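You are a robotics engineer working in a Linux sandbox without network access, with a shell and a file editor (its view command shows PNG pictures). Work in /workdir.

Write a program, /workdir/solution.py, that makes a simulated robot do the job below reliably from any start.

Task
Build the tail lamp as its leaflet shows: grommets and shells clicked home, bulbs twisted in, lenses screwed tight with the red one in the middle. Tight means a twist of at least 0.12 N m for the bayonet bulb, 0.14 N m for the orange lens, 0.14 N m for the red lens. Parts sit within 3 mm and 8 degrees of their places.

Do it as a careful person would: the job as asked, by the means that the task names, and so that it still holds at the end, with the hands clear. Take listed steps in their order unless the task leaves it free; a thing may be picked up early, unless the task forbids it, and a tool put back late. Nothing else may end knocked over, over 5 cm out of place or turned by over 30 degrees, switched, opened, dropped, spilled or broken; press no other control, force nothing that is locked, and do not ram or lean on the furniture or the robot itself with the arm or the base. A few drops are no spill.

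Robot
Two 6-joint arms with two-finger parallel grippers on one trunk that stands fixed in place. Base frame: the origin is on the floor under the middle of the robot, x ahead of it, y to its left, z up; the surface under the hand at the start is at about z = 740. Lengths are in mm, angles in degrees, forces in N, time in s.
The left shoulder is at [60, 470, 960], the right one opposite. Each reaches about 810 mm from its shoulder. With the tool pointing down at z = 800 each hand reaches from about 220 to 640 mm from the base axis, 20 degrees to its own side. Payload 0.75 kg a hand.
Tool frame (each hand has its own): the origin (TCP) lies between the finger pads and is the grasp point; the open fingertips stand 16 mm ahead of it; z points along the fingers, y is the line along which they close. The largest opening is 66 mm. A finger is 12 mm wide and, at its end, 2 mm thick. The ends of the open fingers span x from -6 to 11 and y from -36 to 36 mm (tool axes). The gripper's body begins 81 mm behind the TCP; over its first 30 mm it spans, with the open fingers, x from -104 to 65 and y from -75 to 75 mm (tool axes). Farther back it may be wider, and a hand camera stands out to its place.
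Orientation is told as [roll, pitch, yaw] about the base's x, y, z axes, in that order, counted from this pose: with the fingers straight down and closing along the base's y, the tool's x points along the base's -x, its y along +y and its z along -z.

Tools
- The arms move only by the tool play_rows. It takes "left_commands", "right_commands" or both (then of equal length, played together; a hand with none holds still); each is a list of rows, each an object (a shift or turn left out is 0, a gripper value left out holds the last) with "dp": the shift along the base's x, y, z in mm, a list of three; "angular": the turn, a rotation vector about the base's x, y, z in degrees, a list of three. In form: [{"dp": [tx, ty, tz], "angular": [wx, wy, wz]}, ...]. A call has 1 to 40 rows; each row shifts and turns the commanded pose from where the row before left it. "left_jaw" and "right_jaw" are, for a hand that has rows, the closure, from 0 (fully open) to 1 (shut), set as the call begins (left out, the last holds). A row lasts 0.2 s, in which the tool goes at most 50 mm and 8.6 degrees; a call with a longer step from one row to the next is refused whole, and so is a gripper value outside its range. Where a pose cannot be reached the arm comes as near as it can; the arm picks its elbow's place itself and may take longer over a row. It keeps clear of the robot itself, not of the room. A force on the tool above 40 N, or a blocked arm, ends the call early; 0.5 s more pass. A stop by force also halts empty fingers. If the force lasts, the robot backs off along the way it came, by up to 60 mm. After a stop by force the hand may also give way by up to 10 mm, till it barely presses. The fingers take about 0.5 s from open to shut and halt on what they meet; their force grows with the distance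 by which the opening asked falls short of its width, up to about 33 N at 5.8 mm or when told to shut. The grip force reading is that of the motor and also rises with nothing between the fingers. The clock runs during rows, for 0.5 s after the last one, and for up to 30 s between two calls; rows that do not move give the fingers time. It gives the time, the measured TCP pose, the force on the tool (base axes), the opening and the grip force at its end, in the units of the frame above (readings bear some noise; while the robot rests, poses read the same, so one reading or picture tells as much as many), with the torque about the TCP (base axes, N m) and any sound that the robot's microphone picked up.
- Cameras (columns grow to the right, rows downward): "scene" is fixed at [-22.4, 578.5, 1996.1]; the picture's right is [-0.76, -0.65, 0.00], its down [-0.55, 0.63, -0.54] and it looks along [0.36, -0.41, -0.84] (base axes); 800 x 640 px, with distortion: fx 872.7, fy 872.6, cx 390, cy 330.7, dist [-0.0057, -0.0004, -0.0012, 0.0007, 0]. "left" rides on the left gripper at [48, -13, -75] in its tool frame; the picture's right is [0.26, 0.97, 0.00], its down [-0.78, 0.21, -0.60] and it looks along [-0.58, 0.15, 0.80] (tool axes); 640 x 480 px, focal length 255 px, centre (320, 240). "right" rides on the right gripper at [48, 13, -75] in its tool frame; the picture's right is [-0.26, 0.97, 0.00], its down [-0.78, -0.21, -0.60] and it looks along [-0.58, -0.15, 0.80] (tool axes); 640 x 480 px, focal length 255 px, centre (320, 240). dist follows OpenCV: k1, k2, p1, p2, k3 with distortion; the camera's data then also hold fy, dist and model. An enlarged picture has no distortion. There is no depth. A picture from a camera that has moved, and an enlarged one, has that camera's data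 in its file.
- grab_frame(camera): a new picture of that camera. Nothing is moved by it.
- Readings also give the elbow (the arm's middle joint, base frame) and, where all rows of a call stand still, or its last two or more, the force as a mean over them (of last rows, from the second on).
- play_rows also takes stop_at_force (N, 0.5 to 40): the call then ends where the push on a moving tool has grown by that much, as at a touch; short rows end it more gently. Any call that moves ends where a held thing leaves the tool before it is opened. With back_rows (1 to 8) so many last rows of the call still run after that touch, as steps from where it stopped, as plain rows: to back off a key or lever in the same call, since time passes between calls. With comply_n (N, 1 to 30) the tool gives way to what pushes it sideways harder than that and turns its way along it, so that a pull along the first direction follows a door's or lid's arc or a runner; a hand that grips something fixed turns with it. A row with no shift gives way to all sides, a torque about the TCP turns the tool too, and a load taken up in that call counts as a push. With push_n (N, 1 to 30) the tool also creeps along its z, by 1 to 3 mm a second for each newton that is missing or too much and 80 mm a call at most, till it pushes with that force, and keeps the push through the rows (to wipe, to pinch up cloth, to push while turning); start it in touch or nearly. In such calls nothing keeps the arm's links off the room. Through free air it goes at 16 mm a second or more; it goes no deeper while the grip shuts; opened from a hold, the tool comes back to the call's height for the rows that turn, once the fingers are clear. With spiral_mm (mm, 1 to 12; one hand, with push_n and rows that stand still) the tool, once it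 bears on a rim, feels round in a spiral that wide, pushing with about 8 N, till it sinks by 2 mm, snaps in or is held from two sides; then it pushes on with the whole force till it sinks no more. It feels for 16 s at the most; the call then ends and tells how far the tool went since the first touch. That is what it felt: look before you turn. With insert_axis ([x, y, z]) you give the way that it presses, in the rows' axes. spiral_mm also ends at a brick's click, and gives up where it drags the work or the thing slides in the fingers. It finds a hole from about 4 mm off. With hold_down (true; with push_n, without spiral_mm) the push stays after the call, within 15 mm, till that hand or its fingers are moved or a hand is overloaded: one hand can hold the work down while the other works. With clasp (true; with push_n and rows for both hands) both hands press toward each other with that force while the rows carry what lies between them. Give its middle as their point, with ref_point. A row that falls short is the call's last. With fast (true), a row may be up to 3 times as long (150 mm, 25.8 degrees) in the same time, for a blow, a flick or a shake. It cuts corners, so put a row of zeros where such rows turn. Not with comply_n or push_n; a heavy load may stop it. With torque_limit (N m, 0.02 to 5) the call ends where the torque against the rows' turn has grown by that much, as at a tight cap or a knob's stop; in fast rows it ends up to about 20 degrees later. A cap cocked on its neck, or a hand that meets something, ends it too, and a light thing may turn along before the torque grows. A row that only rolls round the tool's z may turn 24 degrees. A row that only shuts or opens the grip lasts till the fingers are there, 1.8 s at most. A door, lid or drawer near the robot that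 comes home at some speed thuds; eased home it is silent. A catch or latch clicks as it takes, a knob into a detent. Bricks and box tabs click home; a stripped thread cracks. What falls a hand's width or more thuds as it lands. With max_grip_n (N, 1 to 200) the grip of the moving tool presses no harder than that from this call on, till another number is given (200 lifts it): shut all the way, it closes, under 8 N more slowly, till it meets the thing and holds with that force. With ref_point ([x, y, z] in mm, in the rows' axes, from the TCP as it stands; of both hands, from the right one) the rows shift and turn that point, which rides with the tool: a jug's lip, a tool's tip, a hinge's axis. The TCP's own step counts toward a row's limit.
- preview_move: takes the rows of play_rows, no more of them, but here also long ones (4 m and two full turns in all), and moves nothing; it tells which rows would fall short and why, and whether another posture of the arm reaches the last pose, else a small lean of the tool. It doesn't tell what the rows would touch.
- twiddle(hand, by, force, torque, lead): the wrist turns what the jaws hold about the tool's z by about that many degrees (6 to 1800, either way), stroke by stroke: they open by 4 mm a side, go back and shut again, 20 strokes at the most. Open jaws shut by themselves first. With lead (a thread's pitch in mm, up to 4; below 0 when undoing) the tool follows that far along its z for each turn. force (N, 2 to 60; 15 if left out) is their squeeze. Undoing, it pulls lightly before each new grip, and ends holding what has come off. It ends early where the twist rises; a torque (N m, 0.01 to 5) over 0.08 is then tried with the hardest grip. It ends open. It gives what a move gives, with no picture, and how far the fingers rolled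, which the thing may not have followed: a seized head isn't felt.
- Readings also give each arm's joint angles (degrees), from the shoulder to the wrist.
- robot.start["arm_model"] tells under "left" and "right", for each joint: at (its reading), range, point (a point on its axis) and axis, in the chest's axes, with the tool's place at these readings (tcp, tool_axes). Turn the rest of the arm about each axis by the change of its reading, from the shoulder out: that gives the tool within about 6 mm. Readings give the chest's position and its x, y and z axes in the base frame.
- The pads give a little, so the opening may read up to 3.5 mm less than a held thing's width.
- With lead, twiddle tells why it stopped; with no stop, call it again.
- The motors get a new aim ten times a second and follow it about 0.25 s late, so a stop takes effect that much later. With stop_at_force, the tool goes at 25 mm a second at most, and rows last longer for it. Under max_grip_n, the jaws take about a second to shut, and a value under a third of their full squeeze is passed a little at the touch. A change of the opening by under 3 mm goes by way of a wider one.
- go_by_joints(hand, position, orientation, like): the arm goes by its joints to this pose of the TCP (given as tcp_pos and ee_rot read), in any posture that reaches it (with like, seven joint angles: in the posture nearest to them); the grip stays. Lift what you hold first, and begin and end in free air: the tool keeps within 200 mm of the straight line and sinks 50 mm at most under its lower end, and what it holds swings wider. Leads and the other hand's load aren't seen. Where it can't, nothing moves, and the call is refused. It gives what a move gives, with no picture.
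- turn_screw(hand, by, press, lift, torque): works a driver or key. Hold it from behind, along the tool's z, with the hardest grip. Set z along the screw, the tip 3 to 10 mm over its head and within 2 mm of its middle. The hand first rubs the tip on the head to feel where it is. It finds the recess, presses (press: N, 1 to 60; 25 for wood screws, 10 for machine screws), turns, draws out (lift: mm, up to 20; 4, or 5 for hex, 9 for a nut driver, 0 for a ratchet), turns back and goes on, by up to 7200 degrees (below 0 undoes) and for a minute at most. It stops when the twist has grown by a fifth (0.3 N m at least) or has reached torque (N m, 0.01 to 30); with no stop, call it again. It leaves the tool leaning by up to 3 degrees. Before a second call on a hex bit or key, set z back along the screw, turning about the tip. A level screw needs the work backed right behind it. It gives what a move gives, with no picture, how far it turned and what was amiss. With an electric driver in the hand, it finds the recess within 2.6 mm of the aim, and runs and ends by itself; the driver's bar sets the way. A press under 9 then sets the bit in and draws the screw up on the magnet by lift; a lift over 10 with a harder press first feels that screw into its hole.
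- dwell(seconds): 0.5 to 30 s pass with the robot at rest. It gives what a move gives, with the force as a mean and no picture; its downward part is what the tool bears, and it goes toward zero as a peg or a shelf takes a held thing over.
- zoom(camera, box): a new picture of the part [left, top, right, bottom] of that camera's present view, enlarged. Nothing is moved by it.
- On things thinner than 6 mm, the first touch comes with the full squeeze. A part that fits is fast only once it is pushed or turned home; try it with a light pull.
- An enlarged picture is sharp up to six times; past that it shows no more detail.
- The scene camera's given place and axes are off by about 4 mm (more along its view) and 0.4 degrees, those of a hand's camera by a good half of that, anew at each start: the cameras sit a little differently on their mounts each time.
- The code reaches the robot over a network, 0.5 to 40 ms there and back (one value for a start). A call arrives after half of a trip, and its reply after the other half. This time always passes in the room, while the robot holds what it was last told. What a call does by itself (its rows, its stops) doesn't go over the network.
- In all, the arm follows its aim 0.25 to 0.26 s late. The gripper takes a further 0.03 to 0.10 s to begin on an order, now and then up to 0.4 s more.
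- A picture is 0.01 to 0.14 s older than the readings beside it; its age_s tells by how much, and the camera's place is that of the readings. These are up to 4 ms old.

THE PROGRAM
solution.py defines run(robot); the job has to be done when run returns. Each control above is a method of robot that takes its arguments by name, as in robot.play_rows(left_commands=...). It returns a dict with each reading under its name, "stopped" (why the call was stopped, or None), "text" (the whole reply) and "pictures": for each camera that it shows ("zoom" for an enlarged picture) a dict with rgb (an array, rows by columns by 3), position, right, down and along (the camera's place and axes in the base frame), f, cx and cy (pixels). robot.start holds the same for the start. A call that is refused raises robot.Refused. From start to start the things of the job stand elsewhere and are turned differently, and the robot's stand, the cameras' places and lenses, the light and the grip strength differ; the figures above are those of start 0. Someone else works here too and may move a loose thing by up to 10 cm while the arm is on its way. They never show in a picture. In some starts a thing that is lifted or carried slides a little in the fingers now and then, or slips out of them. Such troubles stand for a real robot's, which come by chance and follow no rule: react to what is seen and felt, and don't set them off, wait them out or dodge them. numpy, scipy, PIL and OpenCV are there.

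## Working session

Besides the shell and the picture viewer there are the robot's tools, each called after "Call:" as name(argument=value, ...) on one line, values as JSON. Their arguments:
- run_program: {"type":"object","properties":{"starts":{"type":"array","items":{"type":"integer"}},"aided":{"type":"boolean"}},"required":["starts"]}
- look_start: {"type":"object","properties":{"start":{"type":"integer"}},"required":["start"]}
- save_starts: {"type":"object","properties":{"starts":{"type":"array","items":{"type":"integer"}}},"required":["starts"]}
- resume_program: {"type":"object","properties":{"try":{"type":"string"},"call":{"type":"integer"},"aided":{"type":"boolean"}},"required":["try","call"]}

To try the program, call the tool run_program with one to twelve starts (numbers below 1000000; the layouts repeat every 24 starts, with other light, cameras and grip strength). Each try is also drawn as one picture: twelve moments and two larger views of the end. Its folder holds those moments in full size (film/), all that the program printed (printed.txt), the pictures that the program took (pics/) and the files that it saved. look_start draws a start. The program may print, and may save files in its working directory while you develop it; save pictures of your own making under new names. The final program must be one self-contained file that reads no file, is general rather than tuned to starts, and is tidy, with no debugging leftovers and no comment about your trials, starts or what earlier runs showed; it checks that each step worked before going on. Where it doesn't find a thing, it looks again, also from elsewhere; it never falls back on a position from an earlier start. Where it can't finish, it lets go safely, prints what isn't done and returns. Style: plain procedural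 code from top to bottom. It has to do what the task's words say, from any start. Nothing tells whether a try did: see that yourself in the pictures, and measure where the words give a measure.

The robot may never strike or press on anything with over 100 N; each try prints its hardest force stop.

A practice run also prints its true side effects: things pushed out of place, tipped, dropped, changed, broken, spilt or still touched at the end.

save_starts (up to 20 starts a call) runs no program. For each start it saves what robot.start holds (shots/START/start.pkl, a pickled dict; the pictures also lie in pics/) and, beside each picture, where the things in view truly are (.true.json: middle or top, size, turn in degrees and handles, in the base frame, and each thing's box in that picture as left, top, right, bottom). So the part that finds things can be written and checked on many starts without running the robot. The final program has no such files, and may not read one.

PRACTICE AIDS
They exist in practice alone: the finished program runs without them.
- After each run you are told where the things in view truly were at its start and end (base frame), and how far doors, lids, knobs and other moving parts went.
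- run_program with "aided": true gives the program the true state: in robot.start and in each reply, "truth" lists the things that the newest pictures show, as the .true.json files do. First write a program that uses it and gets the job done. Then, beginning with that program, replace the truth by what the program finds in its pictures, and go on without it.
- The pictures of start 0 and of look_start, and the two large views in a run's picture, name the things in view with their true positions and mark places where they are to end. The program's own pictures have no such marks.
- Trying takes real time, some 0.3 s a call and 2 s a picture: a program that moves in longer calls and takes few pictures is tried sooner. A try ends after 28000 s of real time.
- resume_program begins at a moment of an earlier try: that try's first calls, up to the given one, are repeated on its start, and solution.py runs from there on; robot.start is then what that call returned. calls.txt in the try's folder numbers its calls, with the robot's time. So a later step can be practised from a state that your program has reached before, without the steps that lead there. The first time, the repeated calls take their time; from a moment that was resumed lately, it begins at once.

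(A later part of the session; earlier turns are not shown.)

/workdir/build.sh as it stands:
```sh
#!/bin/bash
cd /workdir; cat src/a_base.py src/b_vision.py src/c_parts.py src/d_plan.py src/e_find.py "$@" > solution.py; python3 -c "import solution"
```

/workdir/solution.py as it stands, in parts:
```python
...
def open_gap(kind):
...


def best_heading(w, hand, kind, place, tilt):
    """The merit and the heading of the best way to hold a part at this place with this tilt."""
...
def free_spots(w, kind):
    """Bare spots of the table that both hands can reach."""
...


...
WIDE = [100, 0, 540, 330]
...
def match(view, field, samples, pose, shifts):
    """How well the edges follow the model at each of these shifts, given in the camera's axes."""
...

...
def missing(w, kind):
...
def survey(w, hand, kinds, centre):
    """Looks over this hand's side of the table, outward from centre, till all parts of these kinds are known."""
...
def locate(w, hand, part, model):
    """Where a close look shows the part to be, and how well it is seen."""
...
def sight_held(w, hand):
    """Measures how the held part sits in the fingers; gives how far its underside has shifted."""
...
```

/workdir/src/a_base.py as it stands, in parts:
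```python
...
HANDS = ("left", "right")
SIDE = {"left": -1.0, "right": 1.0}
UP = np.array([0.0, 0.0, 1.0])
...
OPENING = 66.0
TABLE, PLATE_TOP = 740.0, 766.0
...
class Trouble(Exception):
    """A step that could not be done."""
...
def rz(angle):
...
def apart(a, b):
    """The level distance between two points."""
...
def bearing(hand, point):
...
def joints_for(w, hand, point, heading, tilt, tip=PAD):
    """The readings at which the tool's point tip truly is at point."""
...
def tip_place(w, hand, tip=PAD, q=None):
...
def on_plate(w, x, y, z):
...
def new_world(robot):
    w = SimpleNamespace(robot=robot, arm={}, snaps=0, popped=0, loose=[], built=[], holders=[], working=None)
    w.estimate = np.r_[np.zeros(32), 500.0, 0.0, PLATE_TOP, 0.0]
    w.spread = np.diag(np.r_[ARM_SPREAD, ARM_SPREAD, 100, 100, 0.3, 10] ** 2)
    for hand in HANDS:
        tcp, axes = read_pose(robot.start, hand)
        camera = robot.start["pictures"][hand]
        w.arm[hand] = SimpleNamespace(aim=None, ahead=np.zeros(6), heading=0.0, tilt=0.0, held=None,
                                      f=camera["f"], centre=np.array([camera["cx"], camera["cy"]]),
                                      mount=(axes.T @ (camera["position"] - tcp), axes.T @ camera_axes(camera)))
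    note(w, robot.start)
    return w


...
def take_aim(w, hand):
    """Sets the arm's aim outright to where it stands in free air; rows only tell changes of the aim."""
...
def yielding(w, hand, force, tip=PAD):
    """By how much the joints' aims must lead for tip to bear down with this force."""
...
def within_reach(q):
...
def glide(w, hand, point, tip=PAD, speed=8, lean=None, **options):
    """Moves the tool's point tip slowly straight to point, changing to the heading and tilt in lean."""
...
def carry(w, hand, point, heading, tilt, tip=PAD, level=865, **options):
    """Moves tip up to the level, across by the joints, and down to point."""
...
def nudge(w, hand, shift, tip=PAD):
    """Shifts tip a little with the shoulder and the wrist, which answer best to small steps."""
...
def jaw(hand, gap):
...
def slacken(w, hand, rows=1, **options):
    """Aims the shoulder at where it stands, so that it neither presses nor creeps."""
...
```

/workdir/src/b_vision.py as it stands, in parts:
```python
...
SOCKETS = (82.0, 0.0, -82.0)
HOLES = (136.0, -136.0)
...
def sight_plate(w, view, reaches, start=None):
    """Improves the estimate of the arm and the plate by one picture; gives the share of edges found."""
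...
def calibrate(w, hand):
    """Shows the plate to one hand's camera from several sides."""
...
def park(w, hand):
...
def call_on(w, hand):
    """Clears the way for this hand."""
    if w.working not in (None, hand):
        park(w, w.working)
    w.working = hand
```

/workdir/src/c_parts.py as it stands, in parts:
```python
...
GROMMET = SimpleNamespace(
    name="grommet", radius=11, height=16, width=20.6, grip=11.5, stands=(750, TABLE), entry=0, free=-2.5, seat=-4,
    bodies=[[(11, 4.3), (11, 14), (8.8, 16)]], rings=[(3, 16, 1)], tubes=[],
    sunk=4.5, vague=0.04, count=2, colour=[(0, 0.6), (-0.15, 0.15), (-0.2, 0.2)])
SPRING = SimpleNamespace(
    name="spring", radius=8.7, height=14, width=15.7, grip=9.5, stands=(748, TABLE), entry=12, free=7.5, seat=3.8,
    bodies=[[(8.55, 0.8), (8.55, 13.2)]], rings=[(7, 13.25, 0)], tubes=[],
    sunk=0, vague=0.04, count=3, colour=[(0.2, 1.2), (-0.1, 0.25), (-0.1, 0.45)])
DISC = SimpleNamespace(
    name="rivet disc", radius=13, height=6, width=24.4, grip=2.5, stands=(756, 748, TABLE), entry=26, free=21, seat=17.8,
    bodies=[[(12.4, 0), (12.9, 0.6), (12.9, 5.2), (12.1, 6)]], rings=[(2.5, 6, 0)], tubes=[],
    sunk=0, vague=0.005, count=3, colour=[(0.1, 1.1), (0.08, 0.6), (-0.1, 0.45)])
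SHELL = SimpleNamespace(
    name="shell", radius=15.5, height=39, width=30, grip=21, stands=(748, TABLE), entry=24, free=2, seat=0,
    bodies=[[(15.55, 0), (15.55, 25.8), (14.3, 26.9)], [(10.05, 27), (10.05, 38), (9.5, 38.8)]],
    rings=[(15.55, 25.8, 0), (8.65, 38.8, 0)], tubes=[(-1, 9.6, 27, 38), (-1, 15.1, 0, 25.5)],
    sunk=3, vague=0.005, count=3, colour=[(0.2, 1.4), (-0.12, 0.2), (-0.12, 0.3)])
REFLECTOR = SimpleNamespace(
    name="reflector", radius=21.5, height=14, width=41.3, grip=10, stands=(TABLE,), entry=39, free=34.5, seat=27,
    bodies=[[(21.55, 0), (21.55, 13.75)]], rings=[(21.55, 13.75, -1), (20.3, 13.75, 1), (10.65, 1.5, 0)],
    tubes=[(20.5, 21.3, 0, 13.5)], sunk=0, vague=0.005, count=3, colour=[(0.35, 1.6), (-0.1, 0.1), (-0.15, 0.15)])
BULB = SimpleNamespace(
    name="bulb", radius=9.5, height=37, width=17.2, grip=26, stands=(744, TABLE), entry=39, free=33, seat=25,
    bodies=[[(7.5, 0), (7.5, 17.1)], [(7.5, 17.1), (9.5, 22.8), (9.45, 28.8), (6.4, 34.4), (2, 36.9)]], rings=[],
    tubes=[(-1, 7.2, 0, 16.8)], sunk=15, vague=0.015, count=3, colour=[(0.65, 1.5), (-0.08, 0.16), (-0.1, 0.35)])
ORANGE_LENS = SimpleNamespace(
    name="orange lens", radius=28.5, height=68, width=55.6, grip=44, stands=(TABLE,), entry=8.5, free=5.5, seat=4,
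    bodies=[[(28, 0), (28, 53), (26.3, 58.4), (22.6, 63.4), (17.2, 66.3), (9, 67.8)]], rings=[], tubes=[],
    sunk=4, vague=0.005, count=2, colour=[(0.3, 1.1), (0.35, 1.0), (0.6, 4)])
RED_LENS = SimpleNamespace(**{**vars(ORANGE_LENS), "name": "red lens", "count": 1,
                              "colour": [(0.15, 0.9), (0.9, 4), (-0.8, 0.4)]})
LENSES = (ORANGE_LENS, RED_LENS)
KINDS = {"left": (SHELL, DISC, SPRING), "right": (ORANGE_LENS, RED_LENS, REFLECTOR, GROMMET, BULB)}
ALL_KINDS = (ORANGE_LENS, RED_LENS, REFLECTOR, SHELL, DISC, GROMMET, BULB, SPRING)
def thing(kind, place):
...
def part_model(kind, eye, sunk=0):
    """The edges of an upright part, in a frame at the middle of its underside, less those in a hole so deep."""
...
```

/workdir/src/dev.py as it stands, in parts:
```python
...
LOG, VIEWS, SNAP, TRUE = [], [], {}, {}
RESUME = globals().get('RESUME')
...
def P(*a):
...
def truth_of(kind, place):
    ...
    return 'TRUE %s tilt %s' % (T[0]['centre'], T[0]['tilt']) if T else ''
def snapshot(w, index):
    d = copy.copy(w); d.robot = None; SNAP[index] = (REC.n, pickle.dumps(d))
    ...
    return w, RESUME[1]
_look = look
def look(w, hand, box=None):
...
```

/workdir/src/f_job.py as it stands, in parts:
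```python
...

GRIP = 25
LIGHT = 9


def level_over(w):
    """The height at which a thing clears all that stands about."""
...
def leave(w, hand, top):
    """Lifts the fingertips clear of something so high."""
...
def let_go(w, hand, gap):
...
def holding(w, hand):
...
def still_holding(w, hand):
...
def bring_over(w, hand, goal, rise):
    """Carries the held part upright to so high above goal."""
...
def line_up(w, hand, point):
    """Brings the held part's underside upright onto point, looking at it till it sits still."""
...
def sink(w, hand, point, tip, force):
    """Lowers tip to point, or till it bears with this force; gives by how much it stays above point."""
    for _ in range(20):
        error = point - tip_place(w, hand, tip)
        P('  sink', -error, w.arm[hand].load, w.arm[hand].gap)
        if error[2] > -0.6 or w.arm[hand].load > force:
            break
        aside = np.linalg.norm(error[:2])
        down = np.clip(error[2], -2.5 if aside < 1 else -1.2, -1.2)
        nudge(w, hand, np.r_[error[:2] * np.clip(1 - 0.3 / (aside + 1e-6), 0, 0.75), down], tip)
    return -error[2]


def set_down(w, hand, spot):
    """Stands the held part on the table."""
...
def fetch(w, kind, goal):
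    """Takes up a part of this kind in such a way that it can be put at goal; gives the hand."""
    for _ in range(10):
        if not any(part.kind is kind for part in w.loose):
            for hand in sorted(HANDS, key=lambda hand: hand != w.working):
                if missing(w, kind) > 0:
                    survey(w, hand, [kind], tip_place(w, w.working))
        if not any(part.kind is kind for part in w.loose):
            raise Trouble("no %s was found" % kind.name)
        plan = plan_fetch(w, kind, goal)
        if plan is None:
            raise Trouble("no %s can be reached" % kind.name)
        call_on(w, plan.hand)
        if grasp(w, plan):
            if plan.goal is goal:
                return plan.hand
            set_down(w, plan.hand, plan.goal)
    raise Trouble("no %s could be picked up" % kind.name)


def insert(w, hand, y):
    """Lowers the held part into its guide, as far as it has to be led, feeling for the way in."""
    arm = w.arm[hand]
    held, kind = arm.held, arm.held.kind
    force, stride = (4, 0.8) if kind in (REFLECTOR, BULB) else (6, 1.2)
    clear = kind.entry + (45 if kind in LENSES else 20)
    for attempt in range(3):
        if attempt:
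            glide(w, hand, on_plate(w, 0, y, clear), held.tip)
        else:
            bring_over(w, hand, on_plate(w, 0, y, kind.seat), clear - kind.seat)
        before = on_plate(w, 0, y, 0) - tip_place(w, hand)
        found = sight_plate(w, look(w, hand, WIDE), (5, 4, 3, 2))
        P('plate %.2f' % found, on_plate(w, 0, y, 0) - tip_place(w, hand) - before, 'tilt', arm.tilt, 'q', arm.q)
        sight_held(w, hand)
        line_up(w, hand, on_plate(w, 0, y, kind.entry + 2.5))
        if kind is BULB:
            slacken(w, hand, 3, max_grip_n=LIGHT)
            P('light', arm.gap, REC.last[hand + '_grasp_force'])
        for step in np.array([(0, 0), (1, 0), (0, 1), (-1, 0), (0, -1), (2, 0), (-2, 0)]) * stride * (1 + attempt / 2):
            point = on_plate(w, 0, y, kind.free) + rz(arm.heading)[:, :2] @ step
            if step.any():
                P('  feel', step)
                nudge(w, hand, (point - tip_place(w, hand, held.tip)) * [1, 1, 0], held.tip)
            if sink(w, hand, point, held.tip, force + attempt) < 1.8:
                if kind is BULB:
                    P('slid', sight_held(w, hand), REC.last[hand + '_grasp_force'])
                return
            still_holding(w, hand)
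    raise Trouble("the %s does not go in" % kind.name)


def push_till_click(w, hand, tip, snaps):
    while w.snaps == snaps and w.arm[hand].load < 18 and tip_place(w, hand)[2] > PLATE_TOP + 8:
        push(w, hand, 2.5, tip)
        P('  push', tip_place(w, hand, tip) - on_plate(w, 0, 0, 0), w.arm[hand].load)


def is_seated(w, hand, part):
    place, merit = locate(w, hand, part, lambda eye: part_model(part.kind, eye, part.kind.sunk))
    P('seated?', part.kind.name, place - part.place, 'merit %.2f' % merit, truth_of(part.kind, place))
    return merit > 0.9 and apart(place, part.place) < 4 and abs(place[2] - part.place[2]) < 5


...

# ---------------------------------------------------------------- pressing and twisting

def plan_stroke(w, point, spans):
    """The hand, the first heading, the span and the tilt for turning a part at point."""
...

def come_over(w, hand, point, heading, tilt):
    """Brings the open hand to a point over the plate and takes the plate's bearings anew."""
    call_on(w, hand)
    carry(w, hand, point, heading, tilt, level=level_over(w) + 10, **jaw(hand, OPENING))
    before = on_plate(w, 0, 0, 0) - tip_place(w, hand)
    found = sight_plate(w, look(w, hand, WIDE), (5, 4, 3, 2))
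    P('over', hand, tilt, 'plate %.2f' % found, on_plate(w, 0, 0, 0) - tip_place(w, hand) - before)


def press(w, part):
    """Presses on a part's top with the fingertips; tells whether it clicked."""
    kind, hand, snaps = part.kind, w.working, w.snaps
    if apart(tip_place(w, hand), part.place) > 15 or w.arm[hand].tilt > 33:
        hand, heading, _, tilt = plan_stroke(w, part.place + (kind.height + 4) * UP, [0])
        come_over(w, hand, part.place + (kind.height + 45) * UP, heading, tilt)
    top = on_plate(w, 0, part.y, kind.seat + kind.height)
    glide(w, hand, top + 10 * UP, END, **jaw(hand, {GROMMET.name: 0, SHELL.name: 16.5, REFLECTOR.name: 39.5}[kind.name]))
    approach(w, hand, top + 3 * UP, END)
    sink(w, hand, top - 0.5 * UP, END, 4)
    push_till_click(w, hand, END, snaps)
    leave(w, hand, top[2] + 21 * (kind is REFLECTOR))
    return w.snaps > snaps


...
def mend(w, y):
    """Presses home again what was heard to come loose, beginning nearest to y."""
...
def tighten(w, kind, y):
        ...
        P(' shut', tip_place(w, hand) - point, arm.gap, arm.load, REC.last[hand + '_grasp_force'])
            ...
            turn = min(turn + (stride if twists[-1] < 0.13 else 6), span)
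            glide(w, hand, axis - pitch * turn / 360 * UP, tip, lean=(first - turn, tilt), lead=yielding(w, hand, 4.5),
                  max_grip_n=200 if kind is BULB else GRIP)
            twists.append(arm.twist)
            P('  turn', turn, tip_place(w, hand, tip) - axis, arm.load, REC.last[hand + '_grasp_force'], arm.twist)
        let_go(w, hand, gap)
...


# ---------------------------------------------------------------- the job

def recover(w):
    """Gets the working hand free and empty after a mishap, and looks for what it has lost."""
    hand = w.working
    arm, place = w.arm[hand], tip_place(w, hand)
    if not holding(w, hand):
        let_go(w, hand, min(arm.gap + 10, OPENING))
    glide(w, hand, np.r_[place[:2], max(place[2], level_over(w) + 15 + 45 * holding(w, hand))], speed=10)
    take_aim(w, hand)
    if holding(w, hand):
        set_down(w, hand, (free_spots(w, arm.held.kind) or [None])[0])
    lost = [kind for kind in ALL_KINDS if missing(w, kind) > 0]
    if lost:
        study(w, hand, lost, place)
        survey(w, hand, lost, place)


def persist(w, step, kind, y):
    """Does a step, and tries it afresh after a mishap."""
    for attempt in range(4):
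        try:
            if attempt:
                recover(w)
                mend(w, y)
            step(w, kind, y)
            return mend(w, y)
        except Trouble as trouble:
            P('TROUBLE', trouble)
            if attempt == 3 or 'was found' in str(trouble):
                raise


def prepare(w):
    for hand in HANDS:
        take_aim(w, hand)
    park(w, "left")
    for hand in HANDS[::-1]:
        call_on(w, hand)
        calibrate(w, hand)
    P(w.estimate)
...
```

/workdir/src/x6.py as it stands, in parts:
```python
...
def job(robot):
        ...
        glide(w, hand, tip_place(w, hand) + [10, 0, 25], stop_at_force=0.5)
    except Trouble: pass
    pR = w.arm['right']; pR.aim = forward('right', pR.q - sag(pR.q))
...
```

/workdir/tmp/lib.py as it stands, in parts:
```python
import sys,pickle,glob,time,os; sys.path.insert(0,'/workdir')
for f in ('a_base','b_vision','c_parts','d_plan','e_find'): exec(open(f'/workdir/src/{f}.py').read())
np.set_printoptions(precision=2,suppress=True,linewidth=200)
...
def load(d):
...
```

```bash
cd /workdir; python3 - <<'E'
p='src/f_job.py'; s=open(p).read()
s=s.replace('GRIP = 25\nLIGHT = 9\n','GRIP, LIGHT_GRIP, FULL_GRIP = 25, 9, 200\n')
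a=s.index('def insert('); b=s.index('def push_till_click')
s=s[:a]+'''def insert(w, hand, y):
    """Lowers the held part into its guide, as far as it has to be led, feeling for the way in.

    A bulb is held lightly, so that it gives way instead of prising its shell off."""
    arm = w.arm[hand]
    held, kind = arm.held, arm.held.kind
    force, stride = (4, 0.8) if kind in (REFLECTOR, BULB) else (6, 1.2)
    clear = kind.entry + (45 if kind in LENSES else 22)
    bring_over(w, hand, on_plate(w, 0, y, kind.seat), clear - kind.seat)
    if kind is BULB:
        slacken(w, hand, 3, max_grip_n=LIGHT_GRIP)
    for attempt in range(3):
        found = sight_plate(w, look(w, hand, WIDE), (5, 4, 3, 2))
        P('plate %.2f' % found, 'tilt', arm.tilt, 'q', arm.q)
        sight_held(w, hand)
        line_up(w, hand, on_plate(w, 0, y, kind.entry + 3))
        for step in np.array([(0, 0), (1, 0), (0, 1), (-1, 0), (0, -1), (2, 0), (-2, 0)]) * stride * (1 + attempt / 2):
            point = on_plate(w, 0, y, kind.free) + rz(arm.heading)[:, :2] @ step
            if step.any():
                P('  feel', step)
                nudge(w, hand, (point - tip_place(w, hand, held.tip)) * [1, 1, 0], held.tip)
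            entered = sink(w, hand, point, held.tip, force + attempt)
            still_holding(w, hand)
            if entered and kind is BULB:
                sight_held(w, hand)
                entered = sink(w, hand, point, held.tip, force + attempt)
            if entered:
                return
        glide(w, hand, on_plate(w, 0, y, clear), held.tip)
    raise Trouble("the %s does not go in" % kind.name)


'''+s[b:]
s=s.replace('''or till it bears with this force; gives by how much it stays above point."""''','''or till it bears with this force; tells whether it got there."""''')
s=s.replace("    return -error[2]\n","    return error[2] > -1.8\n")
a=s.index('def is_seated('); b=s.index('# ---------------------------------------------------------------- pressing')
s=s[:a]+'''def check_seated(w, hand, kind, y, clicked=False):
    """Counts a part as built if a close look shows it in its place."""
    part = thing(kind, on_plate(w, 0, y, kind.seat))
    place, merit = locate(w, hand, part, lambda eye: part_model(kind, eye, kind.sunk))
    P('seated?', kind.name, place - part.place, 'merit %.2f' % merit, truth_of(kind, place))
    if merit - apart(place, part.place) / 10 > 0.86 and abs(place[2] - part.place[2]) < 5:
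        part.y, part.clicked = y, clicked
        w.built.append(part)


def built(w, kind, y):
    return next((part for part in w.built if part.kind is kind and part.y == y), None)


def put_in(w, kind, y):
    """Puts one part in its place on the plate, unless a part that is unaccounted for is already there."""
    if not built(w, kind, y) and missing(w, kind) > 0:
        check_seated(w, come_above(w, on_plate(w, 0, y, kind.seat + kind.height)), kind, y)
    if built(w, kind, y):
        return
    hand = fetch(w, kind, on_plate(w, 0, y, kind.seat))
    snaps = w.snaps
    insert(w, hand, y)
    if kind is SHELL:
        push_till_click(w, hand, w.arm[hand].held.tip, snaps)
    if w.popped and kind in LENSES:
        raise Trouble("a shell came loose under the lens")
    let_go(w, hand, open_gap(kind))
    leave(w, hand, PLATE_TOP + kind.seat + kind.height)
    check_seated(w, hand, kind, y, w.snaps > snaps)
    if not built(w, kind, y):
        raise Trouble("the %s is not in its place" % kind.name)


'''+s[b:]
a=s.index('def come_over('); b=s.index('    top = on_plate(w, 0, part.y')
s=s[:a]+'''def come_over(w, hand, point, heading, tilt):
    """Brings the open hand to a point over the plate and takes the plate's bearings anew."""
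    call_on(w, hand)
    carry(w, hand, point, heading, tilt, level=level_over(w) + 10, **jaw(hand, OPENING))
    found = sight_plate(w, look(w, hand, WIDE), (5, 4, 3, 2))
    P('over', hand, tilt, 'plate %.2f' % found)


def come_above(w, top):
    """Brings the hand that can stand most upright there above a part's top; gives the hand."""
    hand, heading, _, tilt = plan_stroke(w, top + 4 * UP, [0])
    come_over(w, hand, top + 40 * UP, heading, tilt)
    return hand


def press(w, part):
    """Presses on a part's top with the fingertips; tells whether it clicked."""
    kind, hand, snaps = part.kind, w.working, w.snaps
    if apart(tip_place(w, hand), part.place) > 15 or w.arm[hand].tilt > 33:
        hand = come_above(w, part.place + kind.height * UP)
'''+s[b:]
s=s.replace('''            glide(w, hand, axis - pitch * turn / 360 * UP, tip, lean=(first - turn, tilt), lead=yielding(w, hand, 4.5),
                  max_grip_n=200 if kind is BULB else GRIP)
''','''            squeeze = dict(jaw(hand, 0), max_grip_n=FULL_GRIP) if kind is BULB and twists[-1] > 0.1 else {}
            glide(w, hand, axis - pitch * turn / 360 * UP, tip, lean=(first - turn, tilt), lead=yielding(w, hand, 4.5),
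                  **squeeze)
''')
s=s.replace("    for _ in range(10):\n        if not any(part.kind","    for _ in range(7):\n        if not any(part.kind")
a=s.index('# ---------------------------------------------------------------- the job')
s=s[:a]+'''# ---------------------------------------------------------------- the job

def free_hand(w):
    """Gets the working hand clear and empty after a mishap."""
    hand = w.working
    arm, place = w.arm[hand], tip_place(w, hand)
    if not holding(w, hand):
        let_go(w, hand, min(arm.gap + 10, OPENING))
    glide(w, hand, np.r_[place[:2], max(place[2], level_over(w) + 15 + 45 * holding(w, hand))], speed=10)
    take_aim(w, hand)
    if holding(w, hand):
        kind, tilt = arm.held.kind, arm.held.tilt
        spots = free_spots(w, kind) or [np.array([300.0, 0.0, TABLE])]
        set_down(w, hand, max(spots, key=lambda spot: best_heading(w, hand, kind, spot, tilt)[0]))


def recover(w):
    """Frees the working hand and looks for what it has lost."""
    place = tip_place(w, w.working)
    free_hand(w)
    lost = [kind for kind in ALL_KINDS if missing(w, kind) > 0]
    if lost:
        study(w, w.working, lost, place)
        survey(w, w.working, lost, place)


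def persist(w, step, kind, y):
    """Does a step, and tries it afresh after a mishap."""
    for attempt in range(4):
        try:
            if attempt:
                recover(w)
                mend(w, y)
            step(w, kind, y)
            return mend(w, y)
        except Trouble as trouble:
            P('TROUBLE', trouble)
            if attempt == 3:
                raise


def prepare(w):
    """Calibrates both arms on the plate and finds the parts."""
    for hand in HANDS:
        take_aim(w, hand)
    for hand in HANDS[::-1]:
        call_on(w, hand)
        calibrate(w, hand)
    P(w.estimate)
    for hand, centre in (("left", (440, 290)), ("right", (500, -240))):
        survey(w, hand, KINDS[hand], np.array(centre))
    P([(t.kind.name, t.place[:2].round().tolist(), round(float(t.merit), 2)) for t in w.loose])


def withdraw(w):
    """Puts down what is still held and takes the hand away."""
    for move in (free_hand, free_hand, lambda w: park(w, w.working)):
        try:
            if w.arm[w.working].held or move is not free_hand:
                move(w)
        except (Trouble, w.robot.Refused) as trouble:
            print("While withdrawing:", trouble)


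def leaflet():
    """The steps in the leaflet's order: what to do, with which kind of part, and where on the plate."""
    lenses = list(zip((ORANGE_LENS, RED_LENS, ORANGE_LENS), SOCKETS))
    return ([(step, GROMMET, y) for y in HOLES[::-1] for step in (put_in, click_home)]
            + [(put_in, kind, y) for kind in (SPRING, DISC) for y in SOCKETS[::-1]]
            + [(step, SHELL, y) for y in SOCKETS[::-1] for step in (put_in, click_home)]
            + [(put_in, kind, y) for kind in (REFLECTOR, BULB) for y in SOCKETS]
            + [(tighten, BULB, y) for y in SOCKETS]
            + [(put_in, kind, y) for kind, y in lenses]
            + [(tighten, kind, y) for kind, y in lenses[::-1]])


def run(robot):
    w, to_do = new_world(robot), leaflet()
    w, to_do = resumed(robot, w, to_do)  # DEV
    try:
        if not RESUME:  # DEV
            prepare(w)  # DEDENT
        while to_do:
            snapshot(w, *to_do[0])  # DEV
            persist(w, *to_do[0])
            to_do.pop(0)
        print("The tail lamp is built.")
        P('ALL DONE')
    except (Trouble, robot.Refused) as trouble:
        print("Stopped:", trouble)
        for step, kind, y in to_do:
            side = "left" if y > 0 else "right" if y < 0 else "middle"
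            print("Not done: %s the %s %s" % (step.__name__.replace("_", " "), side, kind.name))
    withdraw(w)
'''
open(p,'w').write(s)

p='src/a_base.py'; s=open(p).read()
s=s.replace('holders=[], working=None)','holders=[], working="left")'); open(p,'w').write(s)
p='src/b_vision.py'; s=open(p).read()
s=s.replace('if w.working not in (None, hand):','if w.working != hand:'); open(p,'w').write(s)
p='src/c_parts.py'; s=open(p).read()
s=s.replace('width=20.6, grip=11.5','width=20.6, grip=10.5').replace('width=15.7, grip=9.5','width=15.7, grip=8').replace('entry=39, free=34.5','entry=39, free=35').replace('entry=39, free=33','entry=39, free=32'); open(p,'w').write(s)

p='src/dev.py'; s=open(p).read()
a=s.index('def snapshot'); b=s.index('_look = look')
s=s[:a]+'''def snapshot(w, step, kind, y):
    index = [(a, b.name, c) for a, b, c in leaflet()].index((step, kind.name, y))
    d = copy.copy(w); d.robot = None; SNAP[index] = (REC.n, pickle.dumps(d))
    P('==== STEP', index, step.__name__, kind.name, y)
def resumed(robot, w, to_do):
    if not RESUME: return w, to_do[:globals().get('LAST')]
    n, blob = pickle.load(open('/workdir/runs/%s/log.pkl' % RESUME[0], 'rb'))[2][RESUME[1]]
    w = pickle.loads(blob); w.robot = robot; robot.n = n; K = {k.name: k for k in ALL_KINDS}
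    for p in w.loose + w.built: p.kind = K[p.kind.name]
    return w, to_do[RESUME[1]:globals().get('LAST')]
def study(w, hand, lost, place):
    for swing in (0, 50):
        heading = bearing(hand, place) + swing * SIDE[hand]
        for tilt in range(0, 45, 5):
            point = np.r_[place[:2], TABLE + 190] - rz(heading)[:, 0] * 190 * np.tan(np.radians(tilt + 12))
            if within_reach(joints_for(w, hand, point, heading, tilt)):
                carry(w, hand, point, heading, tilt, **jaw(hand, OPENING))
                look(w, hand); look(w, hand, WIDE)
                P('LOST', [k.name for k in lost], place, [(t['name'], t['centre'], t['tilt'], t['yaw']) for t in REC.truth if t['tilt'] > 3 or t['name'].split()[-1] == lost[0].name.split()[-1]])
                break
'''+s[b:]
open(p,'w').write(s)
E
cat > final.py <<'E'
import re
s=''.join(open(f'/workdir/src/{f}.py').read() for f in ('a_base','b_vision','c_parts','d_plan','e_find','f_job'))
out=[]
for l in s.split('\n'):
    if re.match(r'\s*(P|study)\(',l) or l.endswith('# DEV'): continue
    if l.endswith('  # DEDENT'): l=l[4:-10]
    l=re.sub(r'^(\s*)found = (sight_plate\(w, (look|view, \(12))',r'\1\2',l)
    l=l.replace('except Trouble as trouble:','except Trouble:')
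    out.append(l)
open('/workdir/solution.py','w').write('\n'.join(out))
E
./build.sh src/f_job.py src/dev.py; python3 -c "
import solution as s; print(len(s.leaflet()))"
```

```text
31
```

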